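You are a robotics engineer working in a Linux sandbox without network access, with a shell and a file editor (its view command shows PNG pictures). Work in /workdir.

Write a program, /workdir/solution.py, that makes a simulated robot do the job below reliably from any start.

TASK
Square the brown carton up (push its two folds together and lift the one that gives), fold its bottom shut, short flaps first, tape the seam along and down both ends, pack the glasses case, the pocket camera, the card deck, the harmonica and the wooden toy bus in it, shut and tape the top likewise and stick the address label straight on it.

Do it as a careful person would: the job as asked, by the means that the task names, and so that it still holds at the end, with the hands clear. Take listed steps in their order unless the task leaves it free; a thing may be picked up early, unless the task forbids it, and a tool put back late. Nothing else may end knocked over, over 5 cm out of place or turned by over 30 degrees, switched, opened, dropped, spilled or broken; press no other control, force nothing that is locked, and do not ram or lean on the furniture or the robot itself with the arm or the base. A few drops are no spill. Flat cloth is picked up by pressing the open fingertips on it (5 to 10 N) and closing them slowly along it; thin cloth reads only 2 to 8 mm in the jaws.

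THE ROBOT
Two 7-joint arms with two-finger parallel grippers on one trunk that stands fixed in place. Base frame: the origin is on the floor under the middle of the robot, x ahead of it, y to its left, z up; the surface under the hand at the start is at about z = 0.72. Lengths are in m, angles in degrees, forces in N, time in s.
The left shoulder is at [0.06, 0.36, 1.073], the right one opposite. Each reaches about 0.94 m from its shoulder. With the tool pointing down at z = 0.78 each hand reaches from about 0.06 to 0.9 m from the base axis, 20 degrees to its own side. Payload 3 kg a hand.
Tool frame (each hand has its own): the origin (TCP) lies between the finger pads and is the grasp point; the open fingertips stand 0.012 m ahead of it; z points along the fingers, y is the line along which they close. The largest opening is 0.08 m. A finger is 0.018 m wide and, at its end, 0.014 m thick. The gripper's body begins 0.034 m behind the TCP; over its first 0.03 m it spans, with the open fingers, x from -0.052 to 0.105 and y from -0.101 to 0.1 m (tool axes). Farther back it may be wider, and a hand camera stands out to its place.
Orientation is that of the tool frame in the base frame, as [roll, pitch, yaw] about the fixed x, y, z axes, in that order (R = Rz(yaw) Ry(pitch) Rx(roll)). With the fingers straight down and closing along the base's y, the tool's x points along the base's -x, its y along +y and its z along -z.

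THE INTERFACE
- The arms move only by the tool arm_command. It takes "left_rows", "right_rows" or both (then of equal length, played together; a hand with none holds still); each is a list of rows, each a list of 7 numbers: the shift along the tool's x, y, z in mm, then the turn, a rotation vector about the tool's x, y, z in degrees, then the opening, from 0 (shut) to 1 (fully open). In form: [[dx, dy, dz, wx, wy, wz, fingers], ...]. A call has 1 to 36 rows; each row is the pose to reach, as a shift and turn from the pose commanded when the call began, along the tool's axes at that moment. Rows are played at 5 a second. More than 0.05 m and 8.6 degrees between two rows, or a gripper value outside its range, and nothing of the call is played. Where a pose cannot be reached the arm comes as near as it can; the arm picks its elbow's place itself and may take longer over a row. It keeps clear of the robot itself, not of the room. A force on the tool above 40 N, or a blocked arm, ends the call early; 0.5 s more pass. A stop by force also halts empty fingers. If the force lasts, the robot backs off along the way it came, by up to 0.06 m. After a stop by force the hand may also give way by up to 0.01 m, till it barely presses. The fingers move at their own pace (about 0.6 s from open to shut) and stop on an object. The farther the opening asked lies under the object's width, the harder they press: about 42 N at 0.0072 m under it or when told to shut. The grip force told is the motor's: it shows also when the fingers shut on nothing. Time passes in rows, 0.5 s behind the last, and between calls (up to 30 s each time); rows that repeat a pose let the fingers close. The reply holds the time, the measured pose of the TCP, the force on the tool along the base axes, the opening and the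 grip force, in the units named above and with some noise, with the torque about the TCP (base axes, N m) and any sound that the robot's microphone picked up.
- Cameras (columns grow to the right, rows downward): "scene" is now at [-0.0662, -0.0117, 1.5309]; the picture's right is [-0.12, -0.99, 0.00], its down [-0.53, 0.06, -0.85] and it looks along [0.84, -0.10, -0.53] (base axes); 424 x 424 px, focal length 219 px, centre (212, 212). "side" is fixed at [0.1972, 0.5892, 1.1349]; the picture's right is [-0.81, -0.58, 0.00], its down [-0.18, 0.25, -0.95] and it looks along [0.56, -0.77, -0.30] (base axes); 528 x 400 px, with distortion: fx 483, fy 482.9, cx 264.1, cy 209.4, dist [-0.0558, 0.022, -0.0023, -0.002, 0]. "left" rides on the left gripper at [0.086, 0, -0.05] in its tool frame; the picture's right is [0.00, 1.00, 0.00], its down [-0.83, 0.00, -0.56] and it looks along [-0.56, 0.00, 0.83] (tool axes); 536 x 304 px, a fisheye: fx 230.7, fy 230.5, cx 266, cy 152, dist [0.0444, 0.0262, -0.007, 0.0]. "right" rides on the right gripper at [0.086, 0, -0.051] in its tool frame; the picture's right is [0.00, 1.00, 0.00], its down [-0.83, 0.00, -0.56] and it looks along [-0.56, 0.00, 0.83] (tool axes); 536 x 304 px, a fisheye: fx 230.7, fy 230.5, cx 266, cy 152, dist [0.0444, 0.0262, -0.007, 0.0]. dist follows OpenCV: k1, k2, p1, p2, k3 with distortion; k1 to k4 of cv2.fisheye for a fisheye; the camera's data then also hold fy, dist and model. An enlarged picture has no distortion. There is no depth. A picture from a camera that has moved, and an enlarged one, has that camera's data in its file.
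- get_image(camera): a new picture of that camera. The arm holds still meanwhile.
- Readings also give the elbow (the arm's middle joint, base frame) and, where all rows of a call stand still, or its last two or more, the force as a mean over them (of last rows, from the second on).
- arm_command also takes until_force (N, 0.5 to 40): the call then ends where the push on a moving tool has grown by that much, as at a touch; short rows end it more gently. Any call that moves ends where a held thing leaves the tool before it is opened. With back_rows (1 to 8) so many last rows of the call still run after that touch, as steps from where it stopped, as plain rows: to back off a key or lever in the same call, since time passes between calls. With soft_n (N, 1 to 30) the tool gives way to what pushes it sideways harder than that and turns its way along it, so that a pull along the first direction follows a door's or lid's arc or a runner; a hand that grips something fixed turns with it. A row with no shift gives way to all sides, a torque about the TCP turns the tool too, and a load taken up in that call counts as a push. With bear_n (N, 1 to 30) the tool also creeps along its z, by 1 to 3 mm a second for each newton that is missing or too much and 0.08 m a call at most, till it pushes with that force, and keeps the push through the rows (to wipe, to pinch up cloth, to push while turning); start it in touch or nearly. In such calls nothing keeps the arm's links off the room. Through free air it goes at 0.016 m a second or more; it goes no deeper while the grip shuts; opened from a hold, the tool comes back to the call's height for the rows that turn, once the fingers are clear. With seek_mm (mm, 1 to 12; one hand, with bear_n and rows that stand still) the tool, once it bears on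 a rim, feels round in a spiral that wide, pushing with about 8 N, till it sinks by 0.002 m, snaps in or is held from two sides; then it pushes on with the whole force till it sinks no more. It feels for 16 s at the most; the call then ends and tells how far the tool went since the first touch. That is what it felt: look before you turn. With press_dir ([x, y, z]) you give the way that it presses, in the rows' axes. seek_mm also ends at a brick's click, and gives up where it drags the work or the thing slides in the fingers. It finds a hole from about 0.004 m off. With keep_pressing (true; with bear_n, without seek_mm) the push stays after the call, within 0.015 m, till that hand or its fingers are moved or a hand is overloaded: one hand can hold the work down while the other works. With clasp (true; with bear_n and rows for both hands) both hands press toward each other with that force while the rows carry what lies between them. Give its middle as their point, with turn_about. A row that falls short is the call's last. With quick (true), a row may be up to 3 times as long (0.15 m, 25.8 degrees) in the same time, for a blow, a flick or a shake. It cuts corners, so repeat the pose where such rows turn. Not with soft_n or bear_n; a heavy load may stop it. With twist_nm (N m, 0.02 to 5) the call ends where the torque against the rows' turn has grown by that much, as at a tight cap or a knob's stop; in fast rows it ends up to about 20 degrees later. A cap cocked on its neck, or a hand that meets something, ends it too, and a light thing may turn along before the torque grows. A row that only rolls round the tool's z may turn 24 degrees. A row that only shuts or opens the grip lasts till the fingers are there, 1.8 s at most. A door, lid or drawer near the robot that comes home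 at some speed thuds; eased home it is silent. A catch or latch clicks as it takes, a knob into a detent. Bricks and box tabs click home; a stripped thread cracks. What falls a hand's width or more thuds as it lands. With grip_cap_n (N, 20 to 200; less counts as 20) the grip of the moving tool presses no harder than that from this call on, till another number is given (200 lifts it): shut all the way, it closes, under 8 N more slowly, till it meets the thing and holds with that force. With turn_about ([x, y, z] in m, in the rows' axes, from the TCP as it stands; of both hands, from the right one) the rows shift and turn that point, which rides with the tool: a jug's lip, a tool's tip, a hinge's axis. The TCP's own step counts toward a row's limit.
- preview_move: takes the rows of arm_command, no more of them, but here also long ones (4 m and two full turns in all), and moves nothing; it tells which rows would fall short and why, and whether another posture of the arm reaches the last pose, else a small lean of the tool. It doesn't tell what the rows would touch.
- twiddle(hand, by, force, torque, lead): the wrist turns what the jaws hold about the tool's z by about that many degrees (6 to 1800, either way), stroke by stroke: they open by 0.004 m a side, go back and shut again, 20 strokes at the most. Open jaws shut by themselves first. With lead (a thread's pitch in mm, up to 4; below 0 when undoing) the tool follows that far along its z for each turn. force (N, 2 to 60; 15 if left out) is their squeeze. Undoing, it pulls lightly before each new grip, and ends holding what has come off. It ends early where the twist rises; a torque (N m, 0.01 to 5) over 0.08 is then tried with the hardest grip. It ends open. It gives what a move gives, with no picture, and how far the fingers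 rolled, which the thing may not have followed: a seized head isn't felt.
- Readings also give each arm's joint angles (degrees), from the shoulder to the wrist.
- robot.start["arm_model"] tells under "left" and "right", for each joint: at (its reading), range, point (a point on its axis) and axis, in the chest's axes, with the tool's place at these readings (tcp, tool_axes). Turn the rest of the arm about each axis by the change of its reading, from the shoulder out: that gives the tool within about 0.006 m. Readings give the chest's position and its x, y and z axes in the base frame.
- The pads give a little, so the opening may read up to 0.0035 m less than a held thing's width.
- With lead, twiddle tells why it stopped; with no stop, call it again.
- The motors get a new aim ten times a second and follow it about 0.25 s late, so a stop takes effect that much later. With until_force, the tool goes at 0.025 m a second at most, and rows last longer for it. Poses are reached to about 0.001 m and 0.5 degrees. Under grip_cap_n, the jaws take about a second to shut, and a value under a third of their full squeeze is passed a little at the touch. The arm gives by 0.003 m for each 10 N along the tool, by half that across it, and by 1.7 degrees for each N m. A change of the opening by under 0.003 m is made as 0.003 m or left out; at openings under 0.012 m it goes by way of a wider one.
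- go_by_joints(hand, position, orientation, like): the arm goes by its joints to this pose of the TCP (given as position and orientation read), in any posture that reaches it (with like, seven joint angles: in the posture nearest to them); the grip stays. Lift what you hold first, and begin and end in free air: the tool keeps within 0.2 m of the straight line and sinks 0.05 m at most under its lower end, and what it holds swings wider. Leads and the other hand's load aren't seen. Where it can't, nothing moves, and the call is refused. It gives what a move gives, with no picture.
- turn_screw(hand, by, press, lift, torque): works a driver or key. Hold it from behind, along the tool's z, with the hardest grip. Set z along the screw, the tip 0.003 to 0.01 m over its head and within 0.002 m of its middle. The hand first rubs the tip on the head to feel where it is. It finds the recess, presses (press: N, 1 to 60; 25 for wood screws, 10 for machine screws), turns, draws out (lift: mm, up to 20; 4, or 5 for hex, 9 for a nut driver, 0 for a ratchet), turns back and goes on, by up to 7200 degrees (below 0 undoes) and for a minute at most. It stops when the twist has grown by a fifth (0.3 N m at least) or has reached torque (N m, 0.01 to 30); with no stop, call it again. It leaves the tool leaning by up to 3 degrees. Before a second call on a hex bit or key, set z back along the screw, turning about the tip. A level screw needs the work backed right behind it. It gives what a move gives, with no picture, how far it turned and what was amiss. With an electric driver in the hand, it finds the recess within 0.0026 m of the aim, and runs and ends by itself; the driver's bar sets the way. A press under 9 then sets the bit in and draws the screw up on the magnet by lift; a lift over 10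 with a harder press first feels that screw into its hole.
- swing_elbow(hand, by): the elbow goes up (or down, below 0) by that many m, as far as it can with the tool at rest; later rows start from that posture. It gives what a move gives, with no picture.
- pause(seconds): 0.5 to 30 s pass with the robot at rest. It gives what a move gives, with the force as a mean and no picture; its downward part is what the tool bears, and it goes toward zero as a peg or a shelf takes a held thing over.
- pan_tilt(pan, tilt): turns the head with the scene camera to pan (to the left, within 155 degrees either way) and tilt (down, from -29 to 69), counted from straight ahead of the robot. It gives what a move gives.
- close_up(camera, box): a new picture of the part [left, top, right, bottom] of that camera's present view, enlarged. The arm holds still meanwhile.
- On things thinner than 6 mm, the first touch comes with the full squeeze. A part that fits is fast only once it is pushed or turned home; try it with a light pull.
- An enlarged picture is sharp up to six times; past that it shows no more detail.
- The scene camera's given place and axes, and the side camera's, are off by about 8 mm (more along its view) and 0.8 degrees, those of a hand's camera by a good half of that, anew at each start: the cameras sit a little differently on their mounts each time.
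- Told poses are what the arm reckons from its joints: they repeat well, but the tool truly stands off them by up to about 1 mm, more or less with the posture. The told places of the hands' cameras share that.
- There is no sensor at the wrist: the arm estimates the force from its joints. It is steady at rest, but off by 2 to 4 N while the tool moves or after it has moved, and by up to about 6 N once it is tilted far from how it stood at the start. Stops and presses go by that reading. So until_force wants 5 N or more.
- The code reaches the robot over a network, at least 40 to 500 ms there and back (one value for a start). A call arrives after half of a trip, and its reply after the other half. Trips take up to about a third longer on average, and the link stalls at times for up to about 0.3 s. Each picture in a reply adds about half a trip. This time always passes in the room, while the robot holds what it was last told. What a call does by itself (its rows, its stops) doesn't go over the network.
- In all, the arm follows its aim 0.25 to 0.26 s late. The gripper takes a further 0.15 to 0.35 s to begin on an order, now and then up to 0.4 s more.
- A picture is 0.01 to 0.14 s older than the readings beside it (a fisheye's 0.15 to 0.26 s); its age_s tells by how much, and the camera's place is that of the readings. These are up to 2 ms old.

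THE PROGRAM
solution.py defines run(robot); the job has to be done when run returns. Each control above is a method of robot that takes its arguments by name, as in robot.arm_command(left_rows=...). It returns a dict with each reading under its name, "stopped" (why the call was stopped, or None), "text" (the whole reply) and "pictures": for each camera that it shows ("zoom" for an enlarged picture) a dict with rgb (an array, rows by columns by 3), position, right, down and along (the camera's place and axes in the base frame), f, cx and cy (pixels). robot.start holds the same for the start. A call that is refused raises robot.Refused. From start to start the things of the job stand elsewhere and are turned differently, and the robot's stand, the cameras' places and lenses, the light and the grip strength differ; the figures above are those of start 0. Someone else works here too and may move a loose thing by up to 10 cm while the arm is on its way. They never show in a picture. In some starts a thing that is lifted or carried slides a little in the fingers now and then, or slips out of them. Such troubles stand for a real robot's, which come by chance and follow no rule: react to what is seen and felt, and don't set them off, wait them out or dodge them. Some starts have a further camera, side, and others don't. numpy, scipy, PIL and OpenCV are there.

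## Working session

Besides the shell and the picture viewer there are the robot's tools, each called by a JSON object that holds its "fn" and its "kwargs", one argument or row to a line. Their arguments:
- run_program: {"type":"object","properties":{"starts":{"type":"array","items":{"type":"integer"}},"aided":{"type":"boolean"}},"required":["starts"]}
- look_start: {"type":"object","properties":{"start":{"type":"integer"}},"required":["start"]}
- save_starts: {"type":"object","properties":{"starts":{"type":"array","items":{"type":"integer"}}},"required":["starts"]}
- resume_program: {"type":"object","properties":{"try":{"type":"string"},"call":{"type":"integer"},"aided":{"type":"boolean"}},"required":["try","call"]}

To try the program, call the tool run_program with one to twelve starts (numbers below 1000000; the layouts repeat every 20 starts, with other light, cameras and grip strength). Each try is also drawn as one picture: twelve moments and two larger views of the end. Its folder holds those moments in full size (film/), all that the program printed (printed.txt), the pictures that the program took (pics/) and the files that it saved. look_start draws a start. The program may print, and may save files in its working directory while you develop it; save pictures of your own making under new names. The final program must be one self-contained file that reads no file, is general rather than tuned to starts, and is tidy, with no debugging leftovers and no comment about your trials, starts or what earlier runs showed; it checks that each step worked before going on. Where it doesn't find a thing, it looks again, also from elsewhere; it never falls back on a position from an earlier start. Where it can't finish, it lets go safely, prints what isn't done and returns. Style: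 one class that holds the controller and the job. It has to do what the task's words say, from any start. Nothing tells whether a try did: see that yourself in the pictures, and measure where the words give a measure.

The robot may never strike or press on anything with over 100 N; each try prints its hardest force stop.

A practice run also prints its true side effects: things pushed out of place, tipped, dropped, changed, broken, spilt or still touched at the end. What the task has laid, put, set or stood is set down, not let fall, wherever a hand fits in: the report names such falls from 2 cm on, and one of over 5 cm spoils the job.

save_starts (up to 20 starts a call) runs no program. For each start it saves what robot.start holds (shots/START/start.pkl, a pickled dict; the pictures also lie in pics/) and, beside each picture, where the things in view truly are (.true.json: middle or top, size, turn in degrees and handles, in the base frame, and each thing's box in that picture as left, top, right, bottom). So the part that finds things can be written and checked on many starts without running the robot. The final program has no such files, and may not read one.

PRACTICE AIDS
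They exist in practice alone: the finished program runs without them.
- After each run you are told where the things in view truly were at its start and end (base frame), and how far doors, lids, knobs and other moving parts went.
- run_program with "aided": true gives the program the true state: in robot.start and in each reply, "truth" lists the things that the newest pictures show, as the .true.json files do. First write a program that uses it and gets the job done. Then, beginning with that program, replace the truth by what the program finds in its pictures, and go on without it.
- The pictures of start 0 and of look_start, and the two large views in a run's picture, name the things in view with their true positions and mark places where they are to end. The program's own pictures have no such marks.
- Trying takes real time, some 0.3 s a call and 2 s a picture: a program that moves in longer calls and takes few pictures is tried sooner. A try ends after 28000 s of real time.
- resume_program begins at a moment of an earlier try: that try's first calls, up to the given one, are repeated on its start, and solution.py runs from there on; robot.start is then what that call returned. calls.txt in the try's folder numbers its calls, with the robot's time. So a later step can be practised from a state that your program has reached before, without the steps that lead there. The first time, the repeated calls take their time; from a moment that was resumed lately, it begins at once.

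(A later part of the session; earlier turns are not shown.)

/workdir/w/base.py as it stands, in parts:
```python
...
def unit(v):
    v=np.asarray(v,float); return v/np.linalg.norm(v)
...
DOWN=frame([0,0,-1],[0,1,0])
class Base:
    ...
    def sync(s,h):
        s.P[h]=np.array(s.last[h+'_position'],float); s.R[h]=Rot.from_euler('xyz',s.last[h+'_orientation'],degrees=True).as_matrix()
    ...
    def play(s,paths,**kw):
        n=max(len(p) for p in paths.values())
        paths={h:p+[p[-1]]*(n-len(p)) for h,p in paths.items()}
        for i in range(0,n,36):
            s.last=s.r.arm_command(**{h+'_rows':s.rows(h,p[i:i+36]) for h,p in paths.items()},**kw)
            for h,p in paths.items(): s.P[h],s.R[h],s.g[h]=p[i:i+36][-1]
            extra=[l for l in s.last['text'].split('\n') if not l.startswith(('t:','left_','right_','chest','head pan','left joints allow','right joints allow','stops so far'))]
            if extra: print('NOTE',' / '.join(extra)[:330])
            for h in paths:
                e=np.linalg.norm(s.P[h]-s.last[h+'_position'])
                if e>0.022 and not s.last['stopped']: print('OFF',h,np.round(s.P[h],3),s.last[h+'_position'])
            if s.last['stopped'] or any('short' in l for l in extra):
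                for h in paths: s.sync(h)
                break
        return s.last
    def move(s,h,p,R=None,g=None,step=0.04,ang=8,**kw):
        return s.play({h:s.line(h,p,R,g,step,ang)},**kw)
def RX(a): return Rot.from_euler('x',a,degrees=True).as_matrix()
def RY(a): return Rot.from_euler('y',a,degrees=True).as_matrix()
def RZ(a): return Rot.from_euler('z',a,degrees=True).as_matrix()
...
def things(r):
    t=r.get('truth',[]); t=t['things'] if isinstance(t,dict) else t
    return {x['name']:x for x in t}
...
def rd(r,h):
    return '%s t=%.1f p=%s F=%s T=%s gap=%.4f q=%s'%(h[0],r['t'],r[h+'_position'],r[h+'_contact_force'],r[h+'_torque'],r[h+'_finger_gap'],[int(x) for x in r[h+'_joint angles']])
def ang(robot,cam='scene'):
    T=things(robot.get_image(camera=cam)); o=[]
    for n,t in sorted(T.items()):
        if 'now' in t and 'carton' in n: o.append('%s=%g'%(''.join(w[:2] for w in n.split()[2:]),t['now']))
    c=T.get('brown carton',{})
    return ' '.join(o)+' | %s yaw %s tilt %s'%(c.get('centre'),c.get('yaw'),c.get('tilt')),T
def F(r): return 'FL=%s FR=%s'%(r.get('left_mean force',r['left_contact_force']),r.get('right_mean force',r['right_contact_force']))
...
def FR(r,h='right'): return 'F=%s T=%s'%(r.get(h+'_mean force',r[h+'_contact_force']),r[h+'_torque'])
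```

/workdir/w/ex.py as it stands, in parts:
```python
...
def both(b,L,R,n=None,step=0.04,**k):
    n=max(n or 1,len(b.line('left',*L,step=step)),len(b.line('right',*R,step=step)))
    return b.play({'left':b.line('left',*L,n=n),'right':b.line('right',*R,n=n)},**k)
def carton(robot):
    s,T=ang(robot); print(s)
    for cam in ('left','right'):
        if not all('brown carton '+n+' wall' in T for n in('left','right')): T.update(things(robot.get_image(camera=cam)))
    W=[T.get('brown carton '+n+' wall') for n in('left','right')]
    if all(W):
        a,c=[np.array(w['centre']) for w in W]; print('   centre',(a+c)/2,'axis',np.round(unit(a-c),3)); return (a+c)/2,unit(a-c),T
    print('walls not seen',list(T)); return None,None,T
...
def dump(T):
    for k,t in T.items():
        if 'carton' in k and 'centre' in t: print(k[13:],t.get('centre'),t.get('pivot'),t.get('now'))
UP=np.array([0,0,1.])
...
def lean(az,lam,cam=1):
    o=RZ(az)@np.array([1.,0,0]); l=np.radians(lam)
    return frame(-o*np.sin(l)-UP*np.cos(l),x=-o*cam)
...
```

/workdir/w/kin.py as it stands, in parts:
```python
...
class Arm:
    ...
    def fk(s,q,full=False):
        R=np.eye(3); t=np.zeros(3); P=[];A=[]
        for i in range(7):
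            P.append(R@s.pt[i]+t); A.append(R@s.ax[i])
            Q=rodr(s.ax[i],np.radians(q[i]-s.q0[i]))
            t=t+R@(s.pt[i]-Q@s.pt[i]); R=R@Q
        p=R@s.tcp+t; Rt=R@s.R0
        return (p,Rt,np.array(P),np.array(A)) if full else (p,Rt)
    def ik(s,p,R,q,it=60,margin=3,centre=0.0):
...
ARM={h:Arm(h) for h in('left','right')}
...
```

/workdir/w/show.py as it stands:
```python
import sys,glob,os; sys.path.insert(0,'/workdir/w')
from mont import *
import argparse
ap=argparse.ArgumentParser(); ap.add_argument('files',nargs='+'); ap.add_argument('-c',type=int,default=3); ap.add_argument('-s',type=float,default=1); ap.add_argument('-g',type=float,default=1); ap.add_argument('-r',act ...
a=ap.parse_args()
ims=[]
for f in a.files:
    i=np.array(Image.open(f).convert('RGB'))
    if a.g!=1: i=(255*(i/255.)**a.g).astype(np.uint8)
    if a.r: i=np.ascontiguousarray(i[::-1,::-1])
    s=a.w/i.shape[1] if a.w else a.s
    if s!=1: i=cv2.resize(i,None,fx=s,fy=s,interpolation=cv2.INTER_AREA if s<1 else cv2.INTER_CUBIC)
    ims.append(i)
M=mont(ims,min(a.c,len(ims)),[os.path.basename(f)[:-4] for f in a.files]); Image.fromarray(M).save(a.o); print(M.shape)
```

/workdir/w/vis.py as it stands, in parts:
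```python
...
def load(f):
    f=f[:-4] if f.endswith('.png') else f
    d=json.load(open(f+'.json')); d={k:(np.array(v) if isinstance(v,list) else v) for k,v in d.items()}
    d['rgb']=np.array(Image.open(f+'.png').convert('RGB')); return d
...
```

```bash
cd /workdir; head -28 runs/046_start1/printed.txt | cut -c1-250; ls runs/046_start1/pics;  python3 w/show.py runs/046_start1/pics/*zoom.png  runs/046_start1/pics/*right.png runs/046_start1/pics/*left.png -c 3 -w 520 -g 0.7
```

```text
r t=299.8 p=[0.6987, -0.4646, 0.7674] F=[-4.6, 1.0, 21.2] T=[0.19, -1.43, 0.14] gap=0.0316 q=[9, 44, -18, 106, 7, 26, -99]
weight F=[-6.31, -0.48, 21.14] T=[0.45, -1.52, 0.26] F=[0.87, -0.73, -0.6] T=[0.13, 0.1, -0.13]
NOTE heard: thud / stopped in row 5 (right hand): the held thing left the tool; the commanded pose is now the measured one
0.2 r t=308.7 p=[0.6997, -0.1232, 0.9368] F=[0.1, -2.1, 1.5] T=[0.22, 0.09, 0.13] gap=0.0004 q=[36, 39, -22, 82, 18, 71, 9]  [0.597, -0.121, 0.781] yaw 90.0 tilt 90
0.13 r t=311.2 p=[0.6996, -0.1234, 0.8671] F=[-0.3, -1.5, 0.2] T=[0.02, 0.01, 0.09] gap=0.0004 q=[37, 44, -22, 84, 21, 64, 8]  [0.598, -0.121, 0.782] yaw 90.0 tilt 90
0.1 r t=312.6 p=[0.6991, -0.1229, 0.8376] F=[0.7, -1.3, 2.8] T=[0.01, -0.02, 0.12] gap=0.0004 q=[36, 47, -21, 84, 21, 61, 7] 0 | [0.6, -0.12, 0.783] yaw 90.0 tilt 90
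0.085 r t=313.7 p=[0.6993, -0.1229, 0.8221] F=[0.7, -0.6, 1.5] T=[0.06, 0.08, 0.17] gap=0.0004 q=[36, 48, -21, 84, 22, 60, 7] | [0.601, -0.12, 0.782] yaw 90.0 tilt 90
l t=332.6 p=[0.6595, 0.1197, 0.7439] F=[0.5, 0.1, 2.4] T=[0.08, -0.24, 0.16] gap=0.0265 q=[2, 51, 23, 96, -39, 46, -41]
weight F=[1.02, -0.24, 1.09] T=[-0.02, -0.19, 0.14] F=[0.07, 1.8, -1.57] T=[-0.16, -0.23, 0.05]
NOTE left hand out of reach, approached as far as the arm can: row 11 (row 11: the arm is stretched; short by 0.01 m and 3.0 degrees)
OFF left [ 0.694 -0.123  0.986] [0.6883, -0.0941, 0.985]
NOTE left hand out of reach, approached as far as the arm can: row 1 (row 1: the arm is stretched; short by 0.007 m and 0.0 degrees)
OFF left [ 0.694 -0.132  0.937] [0.6881, -0.0973, 0.9796]
0.2 l t=341.0 p=[0.6881, -0.0973, 0.9796] F=[0.8, -0.7, -0.4] T=[0.14, 0.02, 0.04] gap=0.0265 q=[27, 66, 20, 26, -8, 93, 25]
NOTE left hand out of reach, approached as far as the arm can: row 4 (row 4: the arm is stretched; short by 0.015 m and 0.0 degrees)
OFF left [ 0.694 -0.132  0.866] [0.6886, -0.1081, 0.9375]
0.13 l t=342.4 p=[0.6886, -0.1081, 0.9375] F=[-0.4, -1.2, 0.8] T=[0.15, -0.12, 0.08] gap=0.0265 q=[29, 70, 17, 26, -6, 89, 24]
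NOTE left hand out of reach, approached as far as the arm can: row 3 (row 3: the arm is stretched; short by 0.015 m and 0.0 degrees)
OFF left [ 0.694 -0.132  0.836] [0.6882, -0.1147, 0.9081]
0.1 l t=343.9 p=[0.6882, -0.1147, 0.9081] F=[0.2, 0.7, -0.6] T=[-0.03, -0.16, 0.0] gap=0.0265 q=[30, 73, 16, 25, -5, 87, 24]
NOTE left hand out of reach, approached as far as the arm can: row 2 (row 2: the arm is stretched; short by 0.007 m and 0.0 degrees)
OFF left [ 0.694 -0.132  0.816] [0.6887, -0.1164, 0.889]
0.08 l t=344.9 p=[0.6887, -0.1164, 0.889] F=[0.2, 0.5, -0.6] T=[-0.01, -0.13, -0.02] gap=0.0265 q=[30, 74, 16, 25, -5, 85, 24]
NOTE heard: thud
NOTE left hand out of reach, approached as far as the arm can: row 3 (row 3: the arm is stretched; short by 0.011 m and 0.0 degrees)
OFF left [ 0.694 -0.124  0.986] [0.6893, -0.1189, 0.9369]
deck
NOTE left hand out of reach, approached as far as the arm can: row 2 (row 2: the arm is stretched; short by 0.009 m and 4.0 degrees)
193_right.json
193_right.png
195_right.json
195_right.png
197_right.json
197_right.png
199_right.json
199_right.png
200_side.json
200_side.png
201_zoom.json
201_zoom.png
204_right.json
204_right.png
217_left.json
217_left.png
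224_left.json
224_left.png
(1179, 1560, 3)
```

View /workdir/w/v.png

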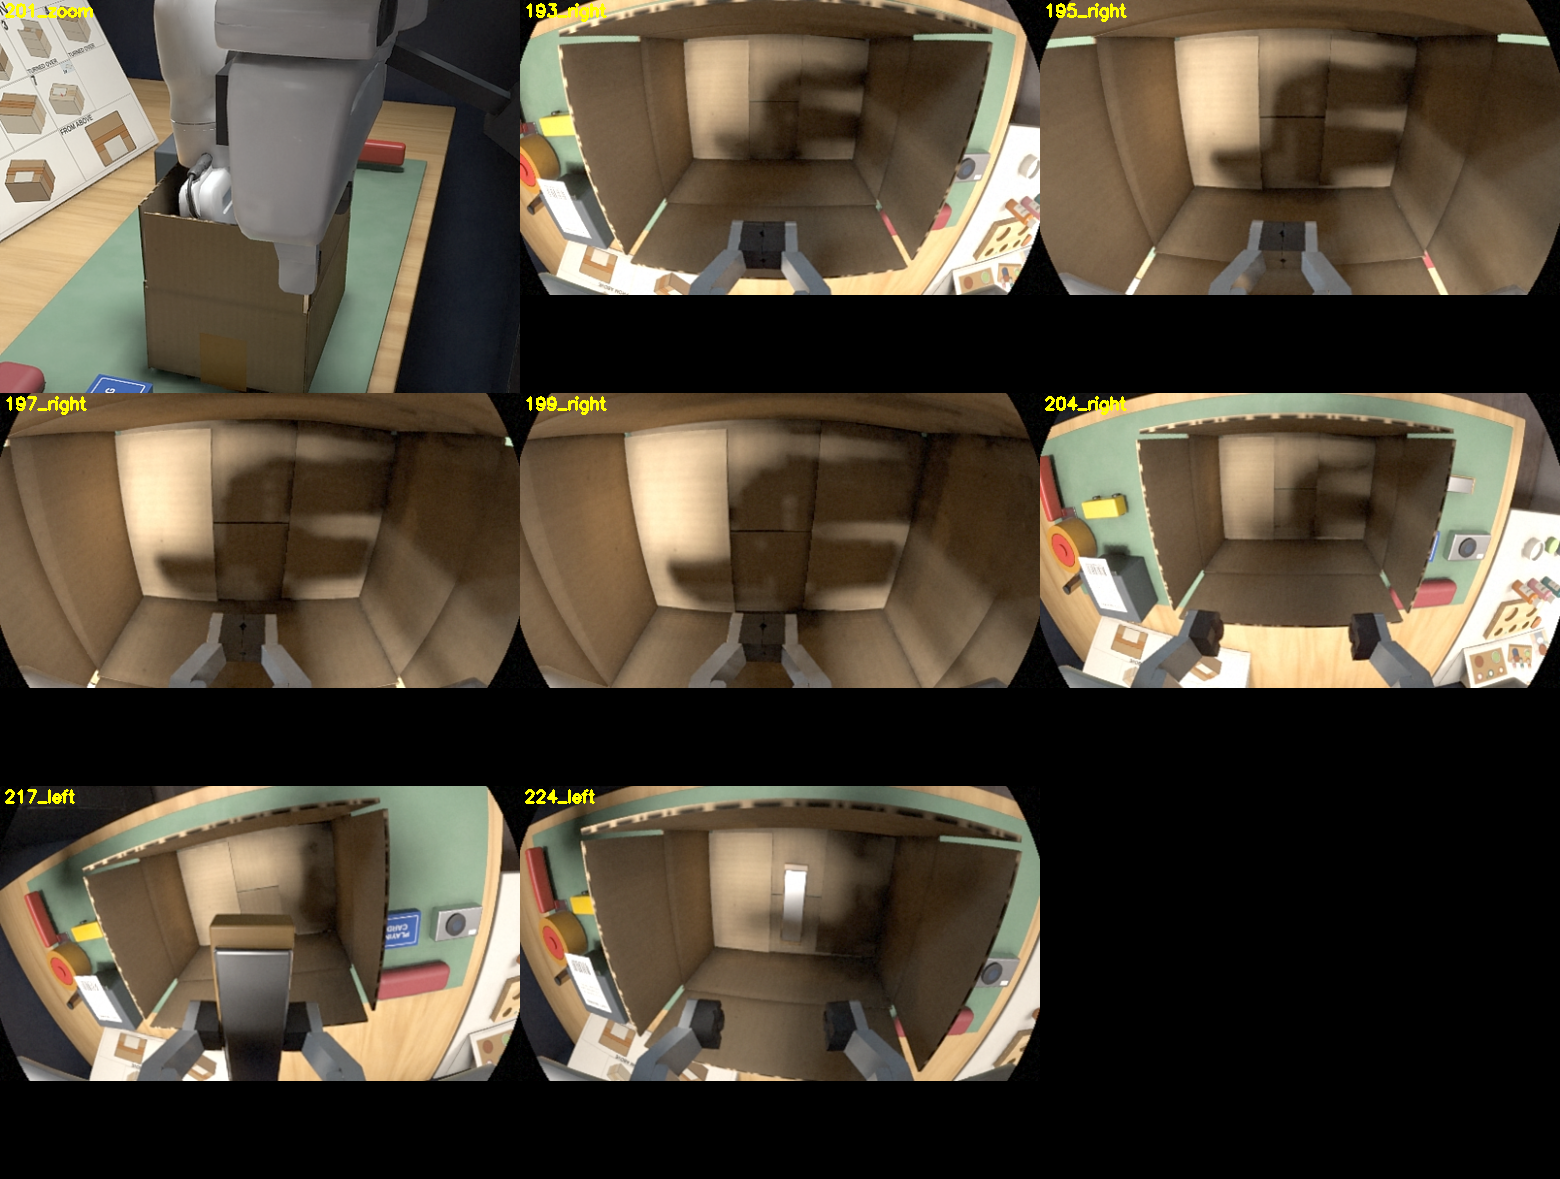

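```bash
cd /workdir
sed -n '/^115/,$p' runs/045_start1/calls.txt | tr '\n' ';'
```

```text
115 228.3 s get_image;116 231.5 s arm_command;117 234.5 s arm_command;118 236.8 s arm_command;119 238.9 s arm_command;120 240.1 s pause;121 240.2 s get_image;122 241.8 s arm_command;123 248.4 s arm_command;124 249.6 s pause;125 249.7 s get_image;126 251.6 s arm_command;127 253.2 s arm_command;128 254.4 s pause;129 256.0 s arm_command;130 257.8 s arm_command;131 261.4 s arm_command;132 261.5 s get_image;133 262.6 s arm_command;134 264.0 s arm_command;135 267.0 s arm_command;136 268.0 s arm_command;137 272.4 s arm_command;138 273.7 s arm_command;139 275.5 s arm_command;140 277.2 s arm_command;141 280.2 s arm_command;142 280.4 s get_image;143 280.5 s get_image;144 282.2 s arm_command;145 282.3 s get_image;146 282.4 s close_up;147 285.5 s arm_command;148 285.6 s get_image;149 285.7 s close_up;150 288.6 s arm_command;
```

```bash
cd /workdir; python3 - <<'EOF'
s=open('w/base.py').read()
s=s.replace("""                for h in paths: s.sync(h)
                break""","""                for h in paths: s.sync(h)
                if not kw.get('until_force') and not getattr(s,'go_on',0): raise SystemExit('STOP '+' '.join(rd(s.last,h) for h in paths))
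                break""")
open('w/base.py','w').write(s)
EOF
cat >> w/ex.py <<'EOF'
def prebend(b,robot,c,ax,top=68):
    a0=np.degrees(np.arctan2(ax[1],ax[0]))
    def P(th,off=0.0):
        out=[]
        for az,s in((a0+90,-0.03),(a0-90,0.03)):
            o=RZ(az)@np.array([1.,0,0]); R=lean(az,55); t=np.radians(th)
            e=c+ax*s+o*(0.080+0.081*np.sin(t))+UP*0.081*np.cos(t)
            out.append((e+R@[0.009+off,0,0.005],R,0.0))
        return out
    L,R=P(0,0.015); both(b,(L[0]+UP*0.04,L[1],0.0),(R[0]+UP*0.04,R[1],0.0)); both(b,L,R)
    K=[P(th) for th in np.arange(0,top+1,top/12)]
    b.play({'left':[k[0] for k in K],'right':[k[1] for k in K]}); print(F(robot.pause(seconds=0.6)),ang(robot)[0])
    K=[P(th,0.003) for th in np.arange(top,15,-10)]+[P(15,0.03)]
    b.play({'left':[k[0] for k in K],'right':[k[1] for k in K]})
def turn(b,robot,c,az0,c2,az1,rad,z,lift,lam=0,k=-90):
    def pin(az,z,g,cc): o=RZ(az)@np.array([1.,0,0]); return np.array([cc[0],cc[1],z])+o*rad,Rot.from_rotvec(np.cross(UP,o)*np.radians(lam)).as_matrix()@RZ(az+k)@DOWN,g
    b.move('right',*pin(az0,z+0.06,0.4,c)); b.move('right',*pin(az0,z,0.4,c),step=0.02); b.play({'right':[pin(az0,z,0.0,c)]*5},grip_cap_n=20)
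    b.play({'right':[pin(az0,z+lift,0.0,c)]*2+[pin(az0+(az1-az0)*j/18,z+lift,0.0,c+(c2-c)*j/18) for j in range(1,19)]})
    b.move('right',*pin(az1,z,0.0,c2),step=0.007); b.play({'right':[pin(az1,z,0.3,c2)]*4}); b.move('right',*pin(az1,z+0.05,0.3,c2))
def grab(b,robot,h,p,R,g=1.0):
    p=np.array(p); b.move(h,[p[0],p[1],max(b.P[h][2],p[2]+0.1)],R,g); b.move(h,p+UP*0.025); b.move(h,p,step=0.01); f0=b.last
    b.play({h:[(p,R,0.0)]*7},grip_cap_n=20); f1=b.last
    b.move(h,p+UP*0.03,step=0.01); print('grab',FR(f0,h),FR(f1,h),FR(robot.pause(seconds=0.6),h),b.last[h+'_finger_gap'])
def bring(b,robot,p,R,S,RS):
    grab(b,robot,'left',p,R); b.move('left',[p[0],p[1],p[2]+0.06]); b.move('left',[S[0],S[1],p[2]+0.06],RS); b.move('left',[S[0],S[1],p[2]+0.008]); b.move('left',[S[0],S[1],p[2]+0.001],step=0.004)
    b.play({'left':[(b.P['left'],RS,1.0)]*4}); b.move('left',b.P['left']+UP*0.06); b.move('left',[0.55,0.42,0.98],RZ(-90)@DOWN)
TI=RY(15)@DOWN
def inpose(c,ax,lam,h,g,ds=0.0):
    Y=RZ(np.degrees(np.arctan2(ax[1],ax[0]))-90); l=np.radians(lam)
    return c+ax*(-0.0785*np.sin(l)+ds)+UP*h,Y@RX(-lam)@TI,g
def put(b,robot,c,ax,lam,h,w,M=np.eye(3)):
    I=lambda *a:(lambda p,R,g:(p,M@R,g))(*inpose(c,ax,*a))
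    b.move('right',[*b.P['right'][:2],0.985]); b.move('right',*I(0,0.25,0.0)); b.move('right',*I(0,0.17,0.0),step=0.03); r=b.move('right',*I(0,max(h,0.08),0.0),step=0.015); print('in',FR(r))
    r=b.move('right',*I(lam,h+0.012,0.0),step=0.012,ang=4); print('low',FR(r)); r=b.move('right',*I(lam,h,0.0),step=0.004); print('down',rd(r,'right'))
    g=min(1,(w+0.012)/0.08); b.play({'right':[I(lam,h,g)]*4}); b.move('right',*I(lam,h+0.03,g),step=0.015); b.move('right',*I(0,0.085,g)); see(robot)
def push(b,robot,c,ax,sg):
    I=lambda *a:inpose(c,ax,*a)
    b.play({'right':[I(0,0.085,0.0)]*3}); b.move('right',*I(11*sg,0.06,0.0)); r=b.move('right',*I(11*sg,0.031,0.0),step=0.008); print('pusher',FR(r))
    r=b.play({'right':[I(11*sg*(1-k/10),0.031,k/10,0.0002*k*sg) for k in range(1,11)]+[I(0,0.031,1.0,0.002*sg)]}); print('pushed',FR(r))
    b.move('right',*I(0,0.085,0.8)); see(robot)
def see(robot,cam='right'):
    T=things(robot.get_image(camera=cam)); print('   ',' | '.join('%s %s y%g t%g'%(n.split()[-1],t['centre'],t['yaw'],t['tilt']) for n,t in T.items() if n in('brown carton','glasses case','pocket camera','card deck','harmonica','wooden toy bus') )); return T
EOF
cat w/base.py w/ex.py > solution.py; cat >> solution.py <<'EOF'
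def run(robot):
    b=Base(robot); c=np.array([0.6925,-0.1405,0.832]); ax=unit([0.978,-0.21,0])
    prebend(b,robot,c,ax)
    both(b,([0.55,0.25,1.05],RZ(-90)@DOWN,1.0),([0.64,-0.2,1.02],RZ(30)@DOWN,0.4)); print(ang(robot)[0])
    turn(b,robot,c,168,np.array([0.68,-0.22,0]),90,0.1117,0.897,0.012)
    b.move('right',[0.6,-0.4,1.05],DOWN)
    c,ax,T=carton(robot); ax=unit(ax*np.sign(ax[1])*[1,1,0]); c[2]=0.7365; dump(T)
    S=np.array([0.59,0.09]); RL=RZ(-90)@DOWN; RS=RZ(-90)@TI
    bring(b,robot,np.array([0.87,0.135,0.753]),RY(-14)@RX(-20)@RL,S+[0,0.015],RX(-20)@RL)
    b.move('right',[S[0],S[1],0.98],RS,1.0); t=see(robot)['glasses case']
    grab(b,robot,'right',[*t['centre'][:2],0.753],RZ(t['yaw']%180-90)@RS); put(b,robot,c,ax,-25,0.031,0.054); push(b,robot,c,ax,1); b.move('right',*inpose(c,ax,0,0.25,1.0),step=0.025)
    b.move('right',[0.66,-0.465,0.98],RZ(90)@TI); grab(b,robot,'right',[0.695,-0.465,0.758],RY(-19)@RZ(90)@TI); b.move('right',[0.66,-0.465,0.87])
    put(b,robot,c,ax,18,0.04,0.039); push(b,robot,c,ax,-1); b.move('right',*inpose(c,ax,0,0.25,1.0),step=0.025)
EOF
```

```text
(no output)
```

{"fn": "resume_program", "kwargs": {
  "try": "045_start1",
  "call": 130,
  "aided": true
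}}

```text
start 1: the program crashed; ended at 291 s after 19 calls; force stops 0; side effects: none; picture: runs/047_start1/film.png
truly, at the start (base frame, m): brown carton middle [0.705, -0.11, 0.731], turned -90.0 degrees; glasses case middle [0.87, 0.12, 0.746], turned -90.0 degrees; brown carton inside top [0.66, -0.11, 0.812], turned -90.0 degrees; pocket camera middle [0.77, 0.195, 0.743], turned -90.0 degrees; card deck middle [0.77, 0.074, 0.738], turned -90.0 degrees; harmonica middle [0.66, 0.12, 0.739], turned -90.0 degrees; wooden toy bus middle [0.695, -0.465, 0.746], turned -90.0 degrees; address label middle [0.825, -0.475, 0.804], turned -90.0 degrees; brown carton back bottom flap middle [0.614, -0.27, 0.74], turned to 0.0 degrees (shut 90.0, open 0.0); brown carton front bottom flap middle [0.614, -0.11, 0.731], turned to 0.0 degrees (shut 90.0, open 0.0); brown carton left bottom flap middle [0.618, -0.08, 0.737], turned to 0.0 degrees (shut 90.0, open 0.0); brown carton back wall middle [0.705, -0.27, 0.74], turned to 178.0 degrees (shut 90.0, open 0.0); brown carton left wall middle [0.705, -0.08, 0.737], turned to 2.0 degrees (shut 90.0, open 0.0); green work board middle [0.735, -0.21, 0.724], turned -90.0 degrees; brown carton back top flap middle [0.796, -0.27, 0.74], turned to 0.0 degrees (shut 90.0, open 0.0); brown carton left top flap middle [0.792, -0.08, 0.737], turned to 0.0 degrees (shut 90.0, open 0.0)
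truly, at the end (base frame, m): brown carton middle [0.602, -0.22, 0.781], turned 92.0 degrees; glasses case middle [0.87, 0.12, 0.746], turned -90.0 degrees; brown carton inside top [0.684, -0.217, 0.737], turned 92.0 degrees; pocket camera middle [0.77, 0.195, 0.743], turned -90.0 degrees; card deck middle [0.77, 0.074, 0.738], turned -90.0 degrees; harmonica middle [0.66, 0.12, 0.739], turned -90.0 degrees; wooden toy bus middle [0.695, -0.465, 0.746], turned -90.0 degrees; address label middle [0.825, -0.475, 0.804], turned -90.0 degrees; brown carton left top flap middle [0.689, -0.331, 0.869], turned to -0.2 degrees (shut 90.0, open 0.0); brown carton front top flap middle [0.578, -0.221, 0.865], turned to -36.1 degrees (shut 90.0, open 0.0); brown carton left wall middle [0.689, -0.331, 0.781], turned to 92.0 degrees (shut 90.0, open 0.0); brown carton back top flap middle [0.79, -0.218, 0.865], turned to -36.3 degrees (shut 90.0, open 0.0); brown carton left bottom flap middle [0.689, -0.291, 0.735], turned to 89.9 degrees (shut 90.0, open 0.0); brown carton right top flap middle [0.68, -0.108, 0.869], turned to 0.5 degrees (shut 90.0, open 0.0); brown carton back wall middle [0.766, -0.219, 0.781], turned to 88.0 degrees (shut 90.0, open 0.0); brown carton front bottom flap middle [0.643, -0.218, 0.731], turned to 90.2 degrees (shut 90.0, open 0.0)
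truly, parts that move: brown carton back bottom flap turns from 90 (shut) to 0 (open) degrees: 0 at the start, 0 to 90.3 on the way, 90.2 at the end; brown carton front bottom flap turns from 90 (shut) to 0 (open) degrees: 0 at the start, 0 to 90.2 on the way, 90.2 at the end; brown carton left bottom flap turns from 90 (shut) to 0 (open) degrees: 0 at the start, 0 to 90 on the way, 89.9 at the end; brown carton back wall turns from 90 (shut) to 0 (open) degrees: 178 at the start, 87.9 to 178 on the way, 88 at the end; brown carton left wall turns from 90 (shut) to 0 (open) degrees: 2 at the start, 2 to 92.1 on the way, 92 at the end; brown carton back top flap turns from 90 (shut) to 0 (open) degrees: 0 at the start, -70.7 to 1.9 on the way, -36.3 at the end; brown carton left top flap turns from 90 (shut) to 0 (open) degrees: 0 at the start, -0.2 to 0 on the way, -0.2 at the end; brown carton front top flap turns from 90 (shut) to 0 (open) degrees: 1.3 at the start, -70.2 to 1.3 on the way, -36.1 at the end
FL=[-1.19, -2.92, 6.06] FR=[3.16, 1.54, 4.89] babofl=90.2 batofl=-70.7 bawa=88 frbofl=90.2 frtofl=-70.2 letofl=-0.2 lewa=92 ritofl=0 | [0.673, -0.22, 0.781] yaw 168.0 tilt 90
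batofl=-36.4 bawa=88 frbofl=90.2 frtofl=-36.2 letofl=-0.2 lewa=92 ritofl=0 riwa=92 | [0.673, -0.22, 0.781] yaw 168.0 tilt 90
batofl=-36.3 bawa=88 frbofl=90.2 frtofl=-36.1 lebofl=89.9 letofl=-0.2 lewa=92 ritofl=0.5 | [0.602, -0.22, 0.781] yaw 92.0 tilt 90
walls not seen ['brown carton', 'glasses case', 'pocket camera', 'card deck', 'harmonica', 'wooden toy bus', 'address label', 'brown carton left top flap', 'brown carton front top flap', 'brown carton left wall', 'brown carton back top flap', 'brown carton left bottom flap', 'brown carton right top flap', 'brown carton back wall', 'brown carton front bottom flap', 'red tape gun', 'brown carton inside']
Traceback (most recent call last):
  File "solution.py", line 263, in run
    c,ax,T=carton(robot); ax=unit(ax*np.sign(ax[1])*[1,1,0]); c[2]=0.7365; dump(T)
                                             ~~^^^
TypeError: 'NoneType' object is not subscriptable
```

```bash
cd /workdir; tail -2 runs/047_start1/calls.txt
cat w/base.py w/ex.py > solution.py; cat >> solution.py <<'EOF'
def run(robot):
    b=Base(robot); c=np.array([0.684,-0.2195,0.7365]); ax=RZ(92)@np.array([1.,0,0])
    S=np.array([0.59,0.09]); RL=RZ(-90)@DOWN; RS=RZ(-90)@TI
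    bring(b,robot,np.array([0.87,0.135,0.753]),RY(-14)@RX(-20)@RL,S+[0,0.015],RX(-20)@RL)
    b.move('right',[S[0],S[1],0.98],RS,1.0); t=see(robot)['glasses case']
    grab(b,robot,'right',[*t['centre'][:2],0.753],RZ(t['yaw']%180-90)@RS); put(b,robot,c,ax,-25,0.031,0.054); push(b,robot,c,ax,1); b.move('right',*inpose(c,ax,0,0.25,1.0),step=0.025)
    b.move('right',[0.66,-0.465,0.98],RZ(90)@TI); grab(b,robot,'right',[0.695,-0.465,0.758],RY(-19)@RZ(90)@TI); b.move('right',[0.66,-0.465,0.87])
    put(b,robot,c,ax,18,0.04,0.039); push(b,robot,c,ax,-1); b.move('right',*inpose(c,ax,0,0.25,1.0),step=0.025)
EOF
```

```text
148 290.4 s get_image
149 290.6 s get_image
```

{"fn": "resume_program", "kwargs": {
  "try": "047_start1",
  "call": 149,
  "aided": true
}}

```text
start 1: the program crashed; ended at 304 s after 7 calls; force stops 0; side effects: glasses case was let fall 4 cm into its place; picture: runs/048_start1/film.png
truly, at the start (base frame, m): brown carton middle [0.705, -0.11, 0.731], turned -90.0 degrees; glasses case middle [0.87, 0.12, 0.746], turned -90.0 degrees; brown carton inside top [0.66, -0.11, 0.812], turned -90.0 degrees; pocket camera middle [0.77, 0.195, 0.743], turned -90.0 degrees; card deck middle [0.77, 0.074, 0.738], turned -90.0 degrees; harmonica middle [0.66, 0.12, 0.739], turned -90.0 degrees; wooden toy bus middle [0.695, -0.465, 0.746], turned -90.0 degrees; address label middle [0.825, -0.475, 0.804], turned -90.0 degrees; brown carton back bottom flap middle [0.614, -0.27, 0.74], turned to 0.0 degrees (shut 90.0, open 0.0); brown carton front bottom flap middle [0.614, -0.11, 0.731], turned to 0.0 degrees (shut 90.0, open 0.0); brown carton left bottom flap middle [0.618, -0.08, 0.737], turned to 0.0 degrees (shut 90.0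, open 0.0); brown carton back wall middle [0.705, -0.27, 0.74], turned to 178.0 degrees (shut 90.0, open 0.0); brown carton left wall middle [0.705, -0.08, 0.737], turned to 2.0 degrees (shut 90.0, open 0.0); green work board middle [0.735, -0.21, 0.724], turned -90.0 degrees; brown carton back top flap middle [0.796, -0.27, 0.74], turned to 0.0 degrees (shut 90.0, open 0.0); brown carton left top flap middle [0.792, -0.08, 0.737], turned to 0.0 degrees (shut 90.0, open 0.0)
truly, at the end (base frame, m): brown carton middle [0.602, -0.22, 0.781], turned 92.0 degrees; glasses case middle [0.885, 0.122, 0.746], turned -90.0 degrees; brown carton inside top [0.684, -0.217, 0.737], turned 92.0 degrees; pocket camera middle [0.77, 0.195, 0.743], turned -90.0 degrees; card deck middle [0.77, 0.074, 0.738], turned -90.0 degrees; harmonica middle [0.66, 0.12, 0.739], turned -90.0 degrees; wooden toy bus middle [0.695, -0.465, 0.746], turned -90.0 degrees; address label middle [0.825, -0.475, 0.804], turned -90.0 degrees; brown carton left top flap middle [0.689, -0.331, 0.869], turned to -0.2 degrees (shut 90.0, open 0.0); brown carton front top flap middle [0.578, -0.221, 0.865], turned to -36.1 degrees (shut 90.0, open 0.0); brown carton left wall middle [0.689, -0.331, 0.781], turned to 92.0 degrees (shut 90.0, open 0.0); shampoo bottle middle [0.89, 0.435, 0.764], turned -90.0 degrees; brown carton right wall middle [0.68, -0.108, 0.781], turned to 92.0 degrees (shut 90.0, open 0.0); brown carton right top flap middle [0.68, -0.108, 0.869], turned to 0.5 degrees (shut 90.0, open 0.0); small soap dish middle [0.785, 0.43, 0.732], turned -90.0 degrees; brown carton back top flap middle [0.79, -0.218, 0.865], turned to -36.3 degrees (shut 90.0, open 0.0)
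truly, parts that move: brown carton back bottom flap turns from 90 (shut) to 0 (open) degrees: 0 at the start, 0 to 0 on the way, 0 at the end; brown carton front bottom flap turns from 90 (shut) to 0 (open) degrees: 0 at the start, 0 to 90.2 on the way, 90.2 at the end; brown carton left bottom flap turns from 90 (shut) to 0 (open) degrees: 0 at the start, 0 to 90 on the way, 89.9 at the end; brown carton back wall turns from 90 (shut) to 0 (open) degrees: 178 at the start, 88 to 178 on the way, 88 at the end; brown carton left wall turns from 90 (shut) to 0 (open) degrees: 2 at the start, 2 to 92 on the way, 92 at the end; brown carton back top flap turns from 90 (shut) to 0 (open) degrees: 0 at the start, -70.7 to 0.5 on the way, -36.3 at the end; brown carton left top flap turns from 90 (shut) to 0 (open) degrees: 0 at the start, -0.2 to 0 on the way, -0.2 at the end; brown carton front top flap turns from 90 (shut) to 0 (open) degrees: 1.2 at the start, -70.2 to 1.2 on the way, -36.1 at the end
grab F=[-0.7, -0.6, 5.1] T=[-0.02, 0.11, 0.02] F=[0.29, -0.37, 4.56] T=[0.17, -0.09, -0.05] F=[-0.01, -0.08, -1.49] T=[0.04, -0.23, -0.2] 0.0562
NOTE stopped in row 1 (left hand): the held thing left the tool; the commanded pose is now the measured one
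STOP l t=303.8 p=[0.8707, 0.1341, 0.8137] F=[0.8, 0.6, 0.6] T=[0.01, 0.01, -0.2] gap=0.0449 q=[1, 71, 22, 52, -4, 41, -83]
```

```bash
cd /workdir/w; python3 - <<'EOF'
from kin import *
A=ARM['left']
print(A.pt[:,:]); print(A.fk(A.q0))
def wd(p,R):
    Q=p-R[:,2]*0.2104; d=Q-np.array([0.06,0.36,1.073]); a=d@R[:,2]; return np.hypot(np.sqrt(d@d-a*a)-0.088,a)
for p in([0.87,0.135,0.749],[0.885,0.105,0.749]):
  for yaw,lean,tilt in((0,14,20),(0,8,25),(20,6,25),(25,6,28),(30,6,28),(30,0,28),(25,8,28)):
    R=RZ(yaw)@RY(-lean)@RX(-tilt)@RZ(-90)@DOWN
    q,ep,er=A.ik(np.array(p),R,[1,71,22,52,-4,41,-83],it=200)
    print(p,yaw,lean,tilt,'wd %.3f'%wd(np.array(p),R),np.round(q),'%.1f'%(ep*1e3))
EOF
cd ..; ls runs/046_start1/pics | tail -3; python3 - <<'EOF'
from PIL import Image
im=Image.open('/workdir/runs/042_start1/pics/114_side.png').crop((60,240,320,390)).resize((1300,750),Image.BICUBIC); im.save('/workdir/w/v.png')
EOF
```

```text
[[ 0.06    0.36    1.073 ]
 [ 0.06    0.36    1.073 ]
 [-0.0056  0.3798  1.3815]
 [ 0.0682  0.3477  1.3993]
 [ 0.4099  0.205   1.2683]
 [ 0.4099  0.205   1.2683]
 [ 0.4913  0.1716  1.1612]]
(array([0.4912, 0.1716, 1.0612]), array([[-9.99999910e-01, -2.99999973e-04, -2.99999973e-04],
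       [-2.99999973e-04,  9.99999955e-01, -4.49999939e-08],
       [ 2.99999973e-04,  4.49999940e-08, -9.99999955e-01]]))
[0.87, 0.135, 0.749] 0 14 20 wd 0.711 [  3.  81.  22.  43.  -4.  41. -86.] 0.0
[0.87, 0.135, 0.749] 0 8 25 wd 0.725 [  6.  91.  24.  23.  -0.  57. -88.] 6.7
[0.87, 0.135, 0.749] 20 6 25 wd 0.709 [  4.  80.  20.  45.   1.  40. -67.] 0.0
[0.87, 0.135, 0.749] 25 6 28 wd 0.702 [  3.  78.  21.  51.   2.  33. -65.] 0.0
[0.87, 0.135, 0.749] 30 6 28 wd 0.698 [  4.  76.  19.  53.   3.  30. -59.] 0.0
[0.87, 0.135, 0.749] 30 0 28 wd 0.708 [  3.  80.  20.  45.   4.  39. -59.] 0.0
[0.87, 0.135, 0.749] 25 8 28 wd 0.699 [  3.  77.  20.  53.   2.  30. -65.] 0.0
[0.885, 0.105, 0.749] 0 14 20 wd 0.732 [ 11.  91.  18.  22.  -0.  50. -85.] 13.9
[0.885, 0.105, 0.749] 0 8 25 wd 0.745 [  8.  91.  23.  22.  -0.  56. -86.] 26.3
[0.885, 0.105, 0.749] 20 6 25 wd 0.730 [ 10.  91.  19.  22.  -0.  49. -65.] 12.6
[0.885, 0.105, 0.749] 25 6 28 wd 0.723 [  8.  88.  21.  31.  -0.  41. -61.] 5.8
[0.885, 0.105, 0.749] 30 6 28 wd 0.719 [ 10.  90.  19.  27.  -0.  41. -55.] 1.7
[0.885, 0.105, 0.749] 30 0 28 wd 0.729 [  9.  93.  22.  20.  -0.  50. -55.] 12.2
[0.885, 0.105, 0.749] 25 8 28 wd 0.720 [ 10.  91.  20.  25.  -0.  42. -61.] 2.1
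217_left.png
224_left.json
224_left.png
```

View /workdir/w/v.png

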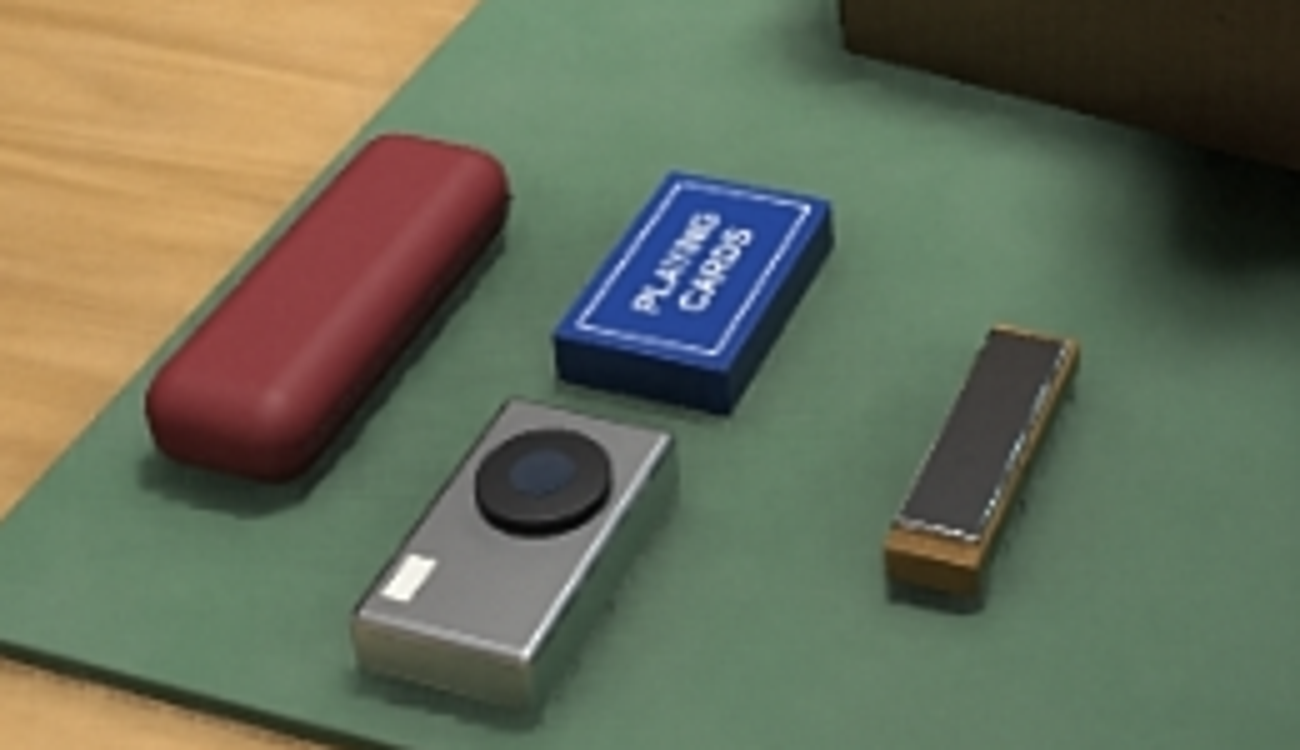

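```bash
cd /workdir/w; python3 - <<'EOF'
import json,glob,numpy as np
for s in range(20):
    T={}
    for f in glob.glob('/workdir/shots/%d/pics/*.true.json'%s):
        for t in json.load(open(f))['things']: T[t['name']]=t
    o=[]
    for n in('glasses case','pocket camera','card deck','harmonica','wooden toy bus','address label','brown carton','red tape gun'):
        t=T.get(n); o.append('%s'%(np.round(t['centre'][:2],3).tolist()+[t['yaw']] if t else None))
    c=np.array(T['glasses case']['centre']); print(s,' '.join(o).replace(' ',''),'%.3f'%np.linalg.norm(c-[0.06,0.36,1.073]))
EOF
```

```text
0 [0.886,0.111,-91.0][0.788,0.188,-91.0][0.785,0.067,-91.0][0.676,0.116,-91.0][0.697,-0.47,-91.0][0.827,-0.483,-91.0][0.716,-0.115,-91.0]None 0.923
1 [0.87,0.12,-90.0][0.77,0.195,-90.0][0.77,0.074,-90.0][0.66,0.12,-90.0][0.695,-0.465,-90.0][0.825,-0.475,-90.0][0.705,-0.11,-90.0]None 0.906
2 [0.881,0.093,-91.0][0.783,0.171,-91.0][0.78,0.05,-91.0][0.671,0.099,-91.0][0.692,-0.487,-91.0][0.821,-0.5,-91.0][0.711,-0.132,-91.0]None 0.923
3 [0.893,0.082,-92.0][0.796,0.161,-92.0][0.791,0.04,-92.0][0.683,0.09,-92.0][0.695,-0.495,-92.0][0.825,-0.51,-92.0][0.719,-0.141,-92.0]None 0.937
4 [0.884,0.117,-91.0][0.785,0.193,-91.0][0.783,0.072,-91.0][0.674,0.12,-91.0][0.698,-0.465,-91.0][0.828,-0.478,-91.0][0.714,-0.11,-91.0]None 0.919
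5 [0.864,0.095,-90.0][0.764,0.169,-90.0][0.765,0.048,-90.0][0.654,0.094,-90.0][0.694,-0.491,-90.0][0.824,-0.5,-90.0][0.701,-0.136,-90.0]None 0.908
6 [0.864,0.124,-90.0][0.764,0.198,-90.0][0.764,0.077,-90.0][0.654,0.123,-90.0][0.69,-0.462,-90.0][0.82,-0.472,-90.0][0.699,-0.107,-90.0]None 0.899
7 [0.87,0.12,-90.0][0.77,0.195,-90.0][0.77,0.074,-90.0][0.66,0.12,-90.0][0.695,-0.465,-90.0][0.825,-0.475,-90.0][0.705,-0.11,-90.0]None 0.906
8 [0.87,0.12,-90.0][0.77,0.195,-90.0][0.77,0.074,-90.0][0.66,0.12,-90.0][0.695,-0.465,-90.0][0.825,-0.475,-90.0][0.705,-0.11,-90.0]None 0.906
9 [0.866,0.135,-90.0][0.766,0.21,-90.0][0.766,0.089,-90.0][0.656,0.135,-90.0][0.69,-0.45,-90.0][0.82,-0.46,-90.0][0.701,-0.095,-90.0]None 0.898
10 [0.867,0.126,-90.0][0.767,0.202,-90.0][0.766,0.081,-90.0][0.657,0.128,-90.0][0.687,-0.457,-90.0][0.817,-0.468,-90.0][0.7,-0.102,-90.0]None 0.902
11 [0.894,0.127,-92.0][0.797,0.206,-92.0][0.792,0.085,-92.0][0.684,0.135,-92.0][0.696,-0.451,-92.0][0.826,-0.466,-92.0][0.72,-0.096,-92.0]None 0.926
12 [0.87,0.12,-90.0][0.77,0.195,-90.0][0.77,0.074,-90.0][0.66,0.12,-90.0][0.695,-0.465,-90.0][0.825,-0.475,-90.0][0.705,-0.11,-90.0]None 0.906
13 [0.867,0.081,-90.0][0.767,0.156,-90.0][0.768,0.035,-90.0][0.657,0.08,-90.0][0.695,-0.505,-90.0][0.825,-0.514,-90.0][0.703,-0.15,-90.0]None 0.914
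14 [0.889,0.129,-92.0][0.791,0.207,-92.0][0.787,0.086,-92.0][0.679,0.136,-92.0][0.696,-0.45,-92.0][0.825,-0.464,-92.0][0.717,-0.096,-92.0]None 0.921
15 [0.878,0.124,-91.0][0.78,0.201,-91.0][0.777,0.08,-91.0][0.668,0.129,-91.0][0.69,-0.457,-91.0][0.82,-0.47,-91.0][0.708,-0.102,-91.0]None 0.912
16 [0.88,0.121,-91.0][0.781,0.198,-91.0][0.779,0.077,-91.0][0.67,0.126,-91.0][0.692,-0.46,-91.0][0.821,-0.473,-91.0][0.71,-0.105,-91.0]None 0.915
17 [0.876,0.091,-90.0][0.776,0.166,-90.0][0.775,0.045,-90.0][0.666,0.092,-90.0][0.697,-0.493,-90.0][0.827,-0.504,-90.0][0.709,-0.138,-90.0]None 0.919
18 [0.879,0.127,-91.0][0.78,0.203,-91.0][0.778,0.082,-91.0][0.669,0.13,-91.0][0.696,-0.456,-91.0][0.826,-0.467,-91.0][0.711,-0.101,-91.0]None 0.912
19 [0.891,0.122,-92.0][0.794,0.201,-92.0][0.789,0.08,-92.0][0.681,0.13,-92.0][0.695,-0.456,-92.0][0.825,-0.471,-92.0][0.718,-0.102,-92.0]None 0.924
```

```bash
cd /workdir
cat w/base.py w/ex.py > solution.py; cat >> solution.py <<'EOF'
def run(robot):
    b=Base(robot); c=np.array([0.684,-0.2195,0.7365]); ax=RZ(92)@np.array([1.,0,0])
    S=np.array([0.59,0.09]); RL=RZ(-90)@DOWN; RS=RZ(-90)@TI
    def take(n,z):
        b.move('right',[S[0],S[1],0.98],RS,1.0); t=see(robot)[n]
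        grab(b,robot,'right',[*t['centre'][:2],z],RZ(t['yaw']%180-90)@RS)
    out=lambda:b.move('right',*inpose(c,ax,0,0.25,0.8),step=0.025)
    bring(b,robot,np.array([0.77,0.195,0.746]),RL,S,RL)
    take('pocket camera',0.748); put(b,robot,c,ax,-25,0.031,0.055); push(b,robot,c,ax,1); out()
    b.move('right',[0.66,-0.465,0.98],RZ(90)@TI); grab(b,robot,'right',[0.695,-0.465,0.758],RY(-19)@RZ(90)@TI); b.move('right',[0.66,-0.465,0.87])
    put(b,robot,c,ax,18,0.036,0.039); push(b,robot,c,ax,-1); out()
    bring(b,robot,np.array([0.77,0.074,0.746]),RX(-15)@RL,S,RX(-15)@RL)
    take('card deck',0.748); put(b,robot,c,ax,0,0.028,0.057); out()
    R=lean(165,47); p=np.array([0.87+0.0174,0.16,0.729+0.045])
    b.move('left',p+[-0.01,0,0.08],R,0.0); b.move('left',p+[0,0,0.015]); print(FR(b.move('left',p,step=0.004),'left')); print(FR(b.move('left',p+[-0.09,0,0],step=0.01),'left'))
    b.move('left',b.P['left']+[0,0,0.1]); b.move('left',[0.72,0.12,0.93],RL,1.0); see(robot,'left')
EOF
```

```text
(no output)
```

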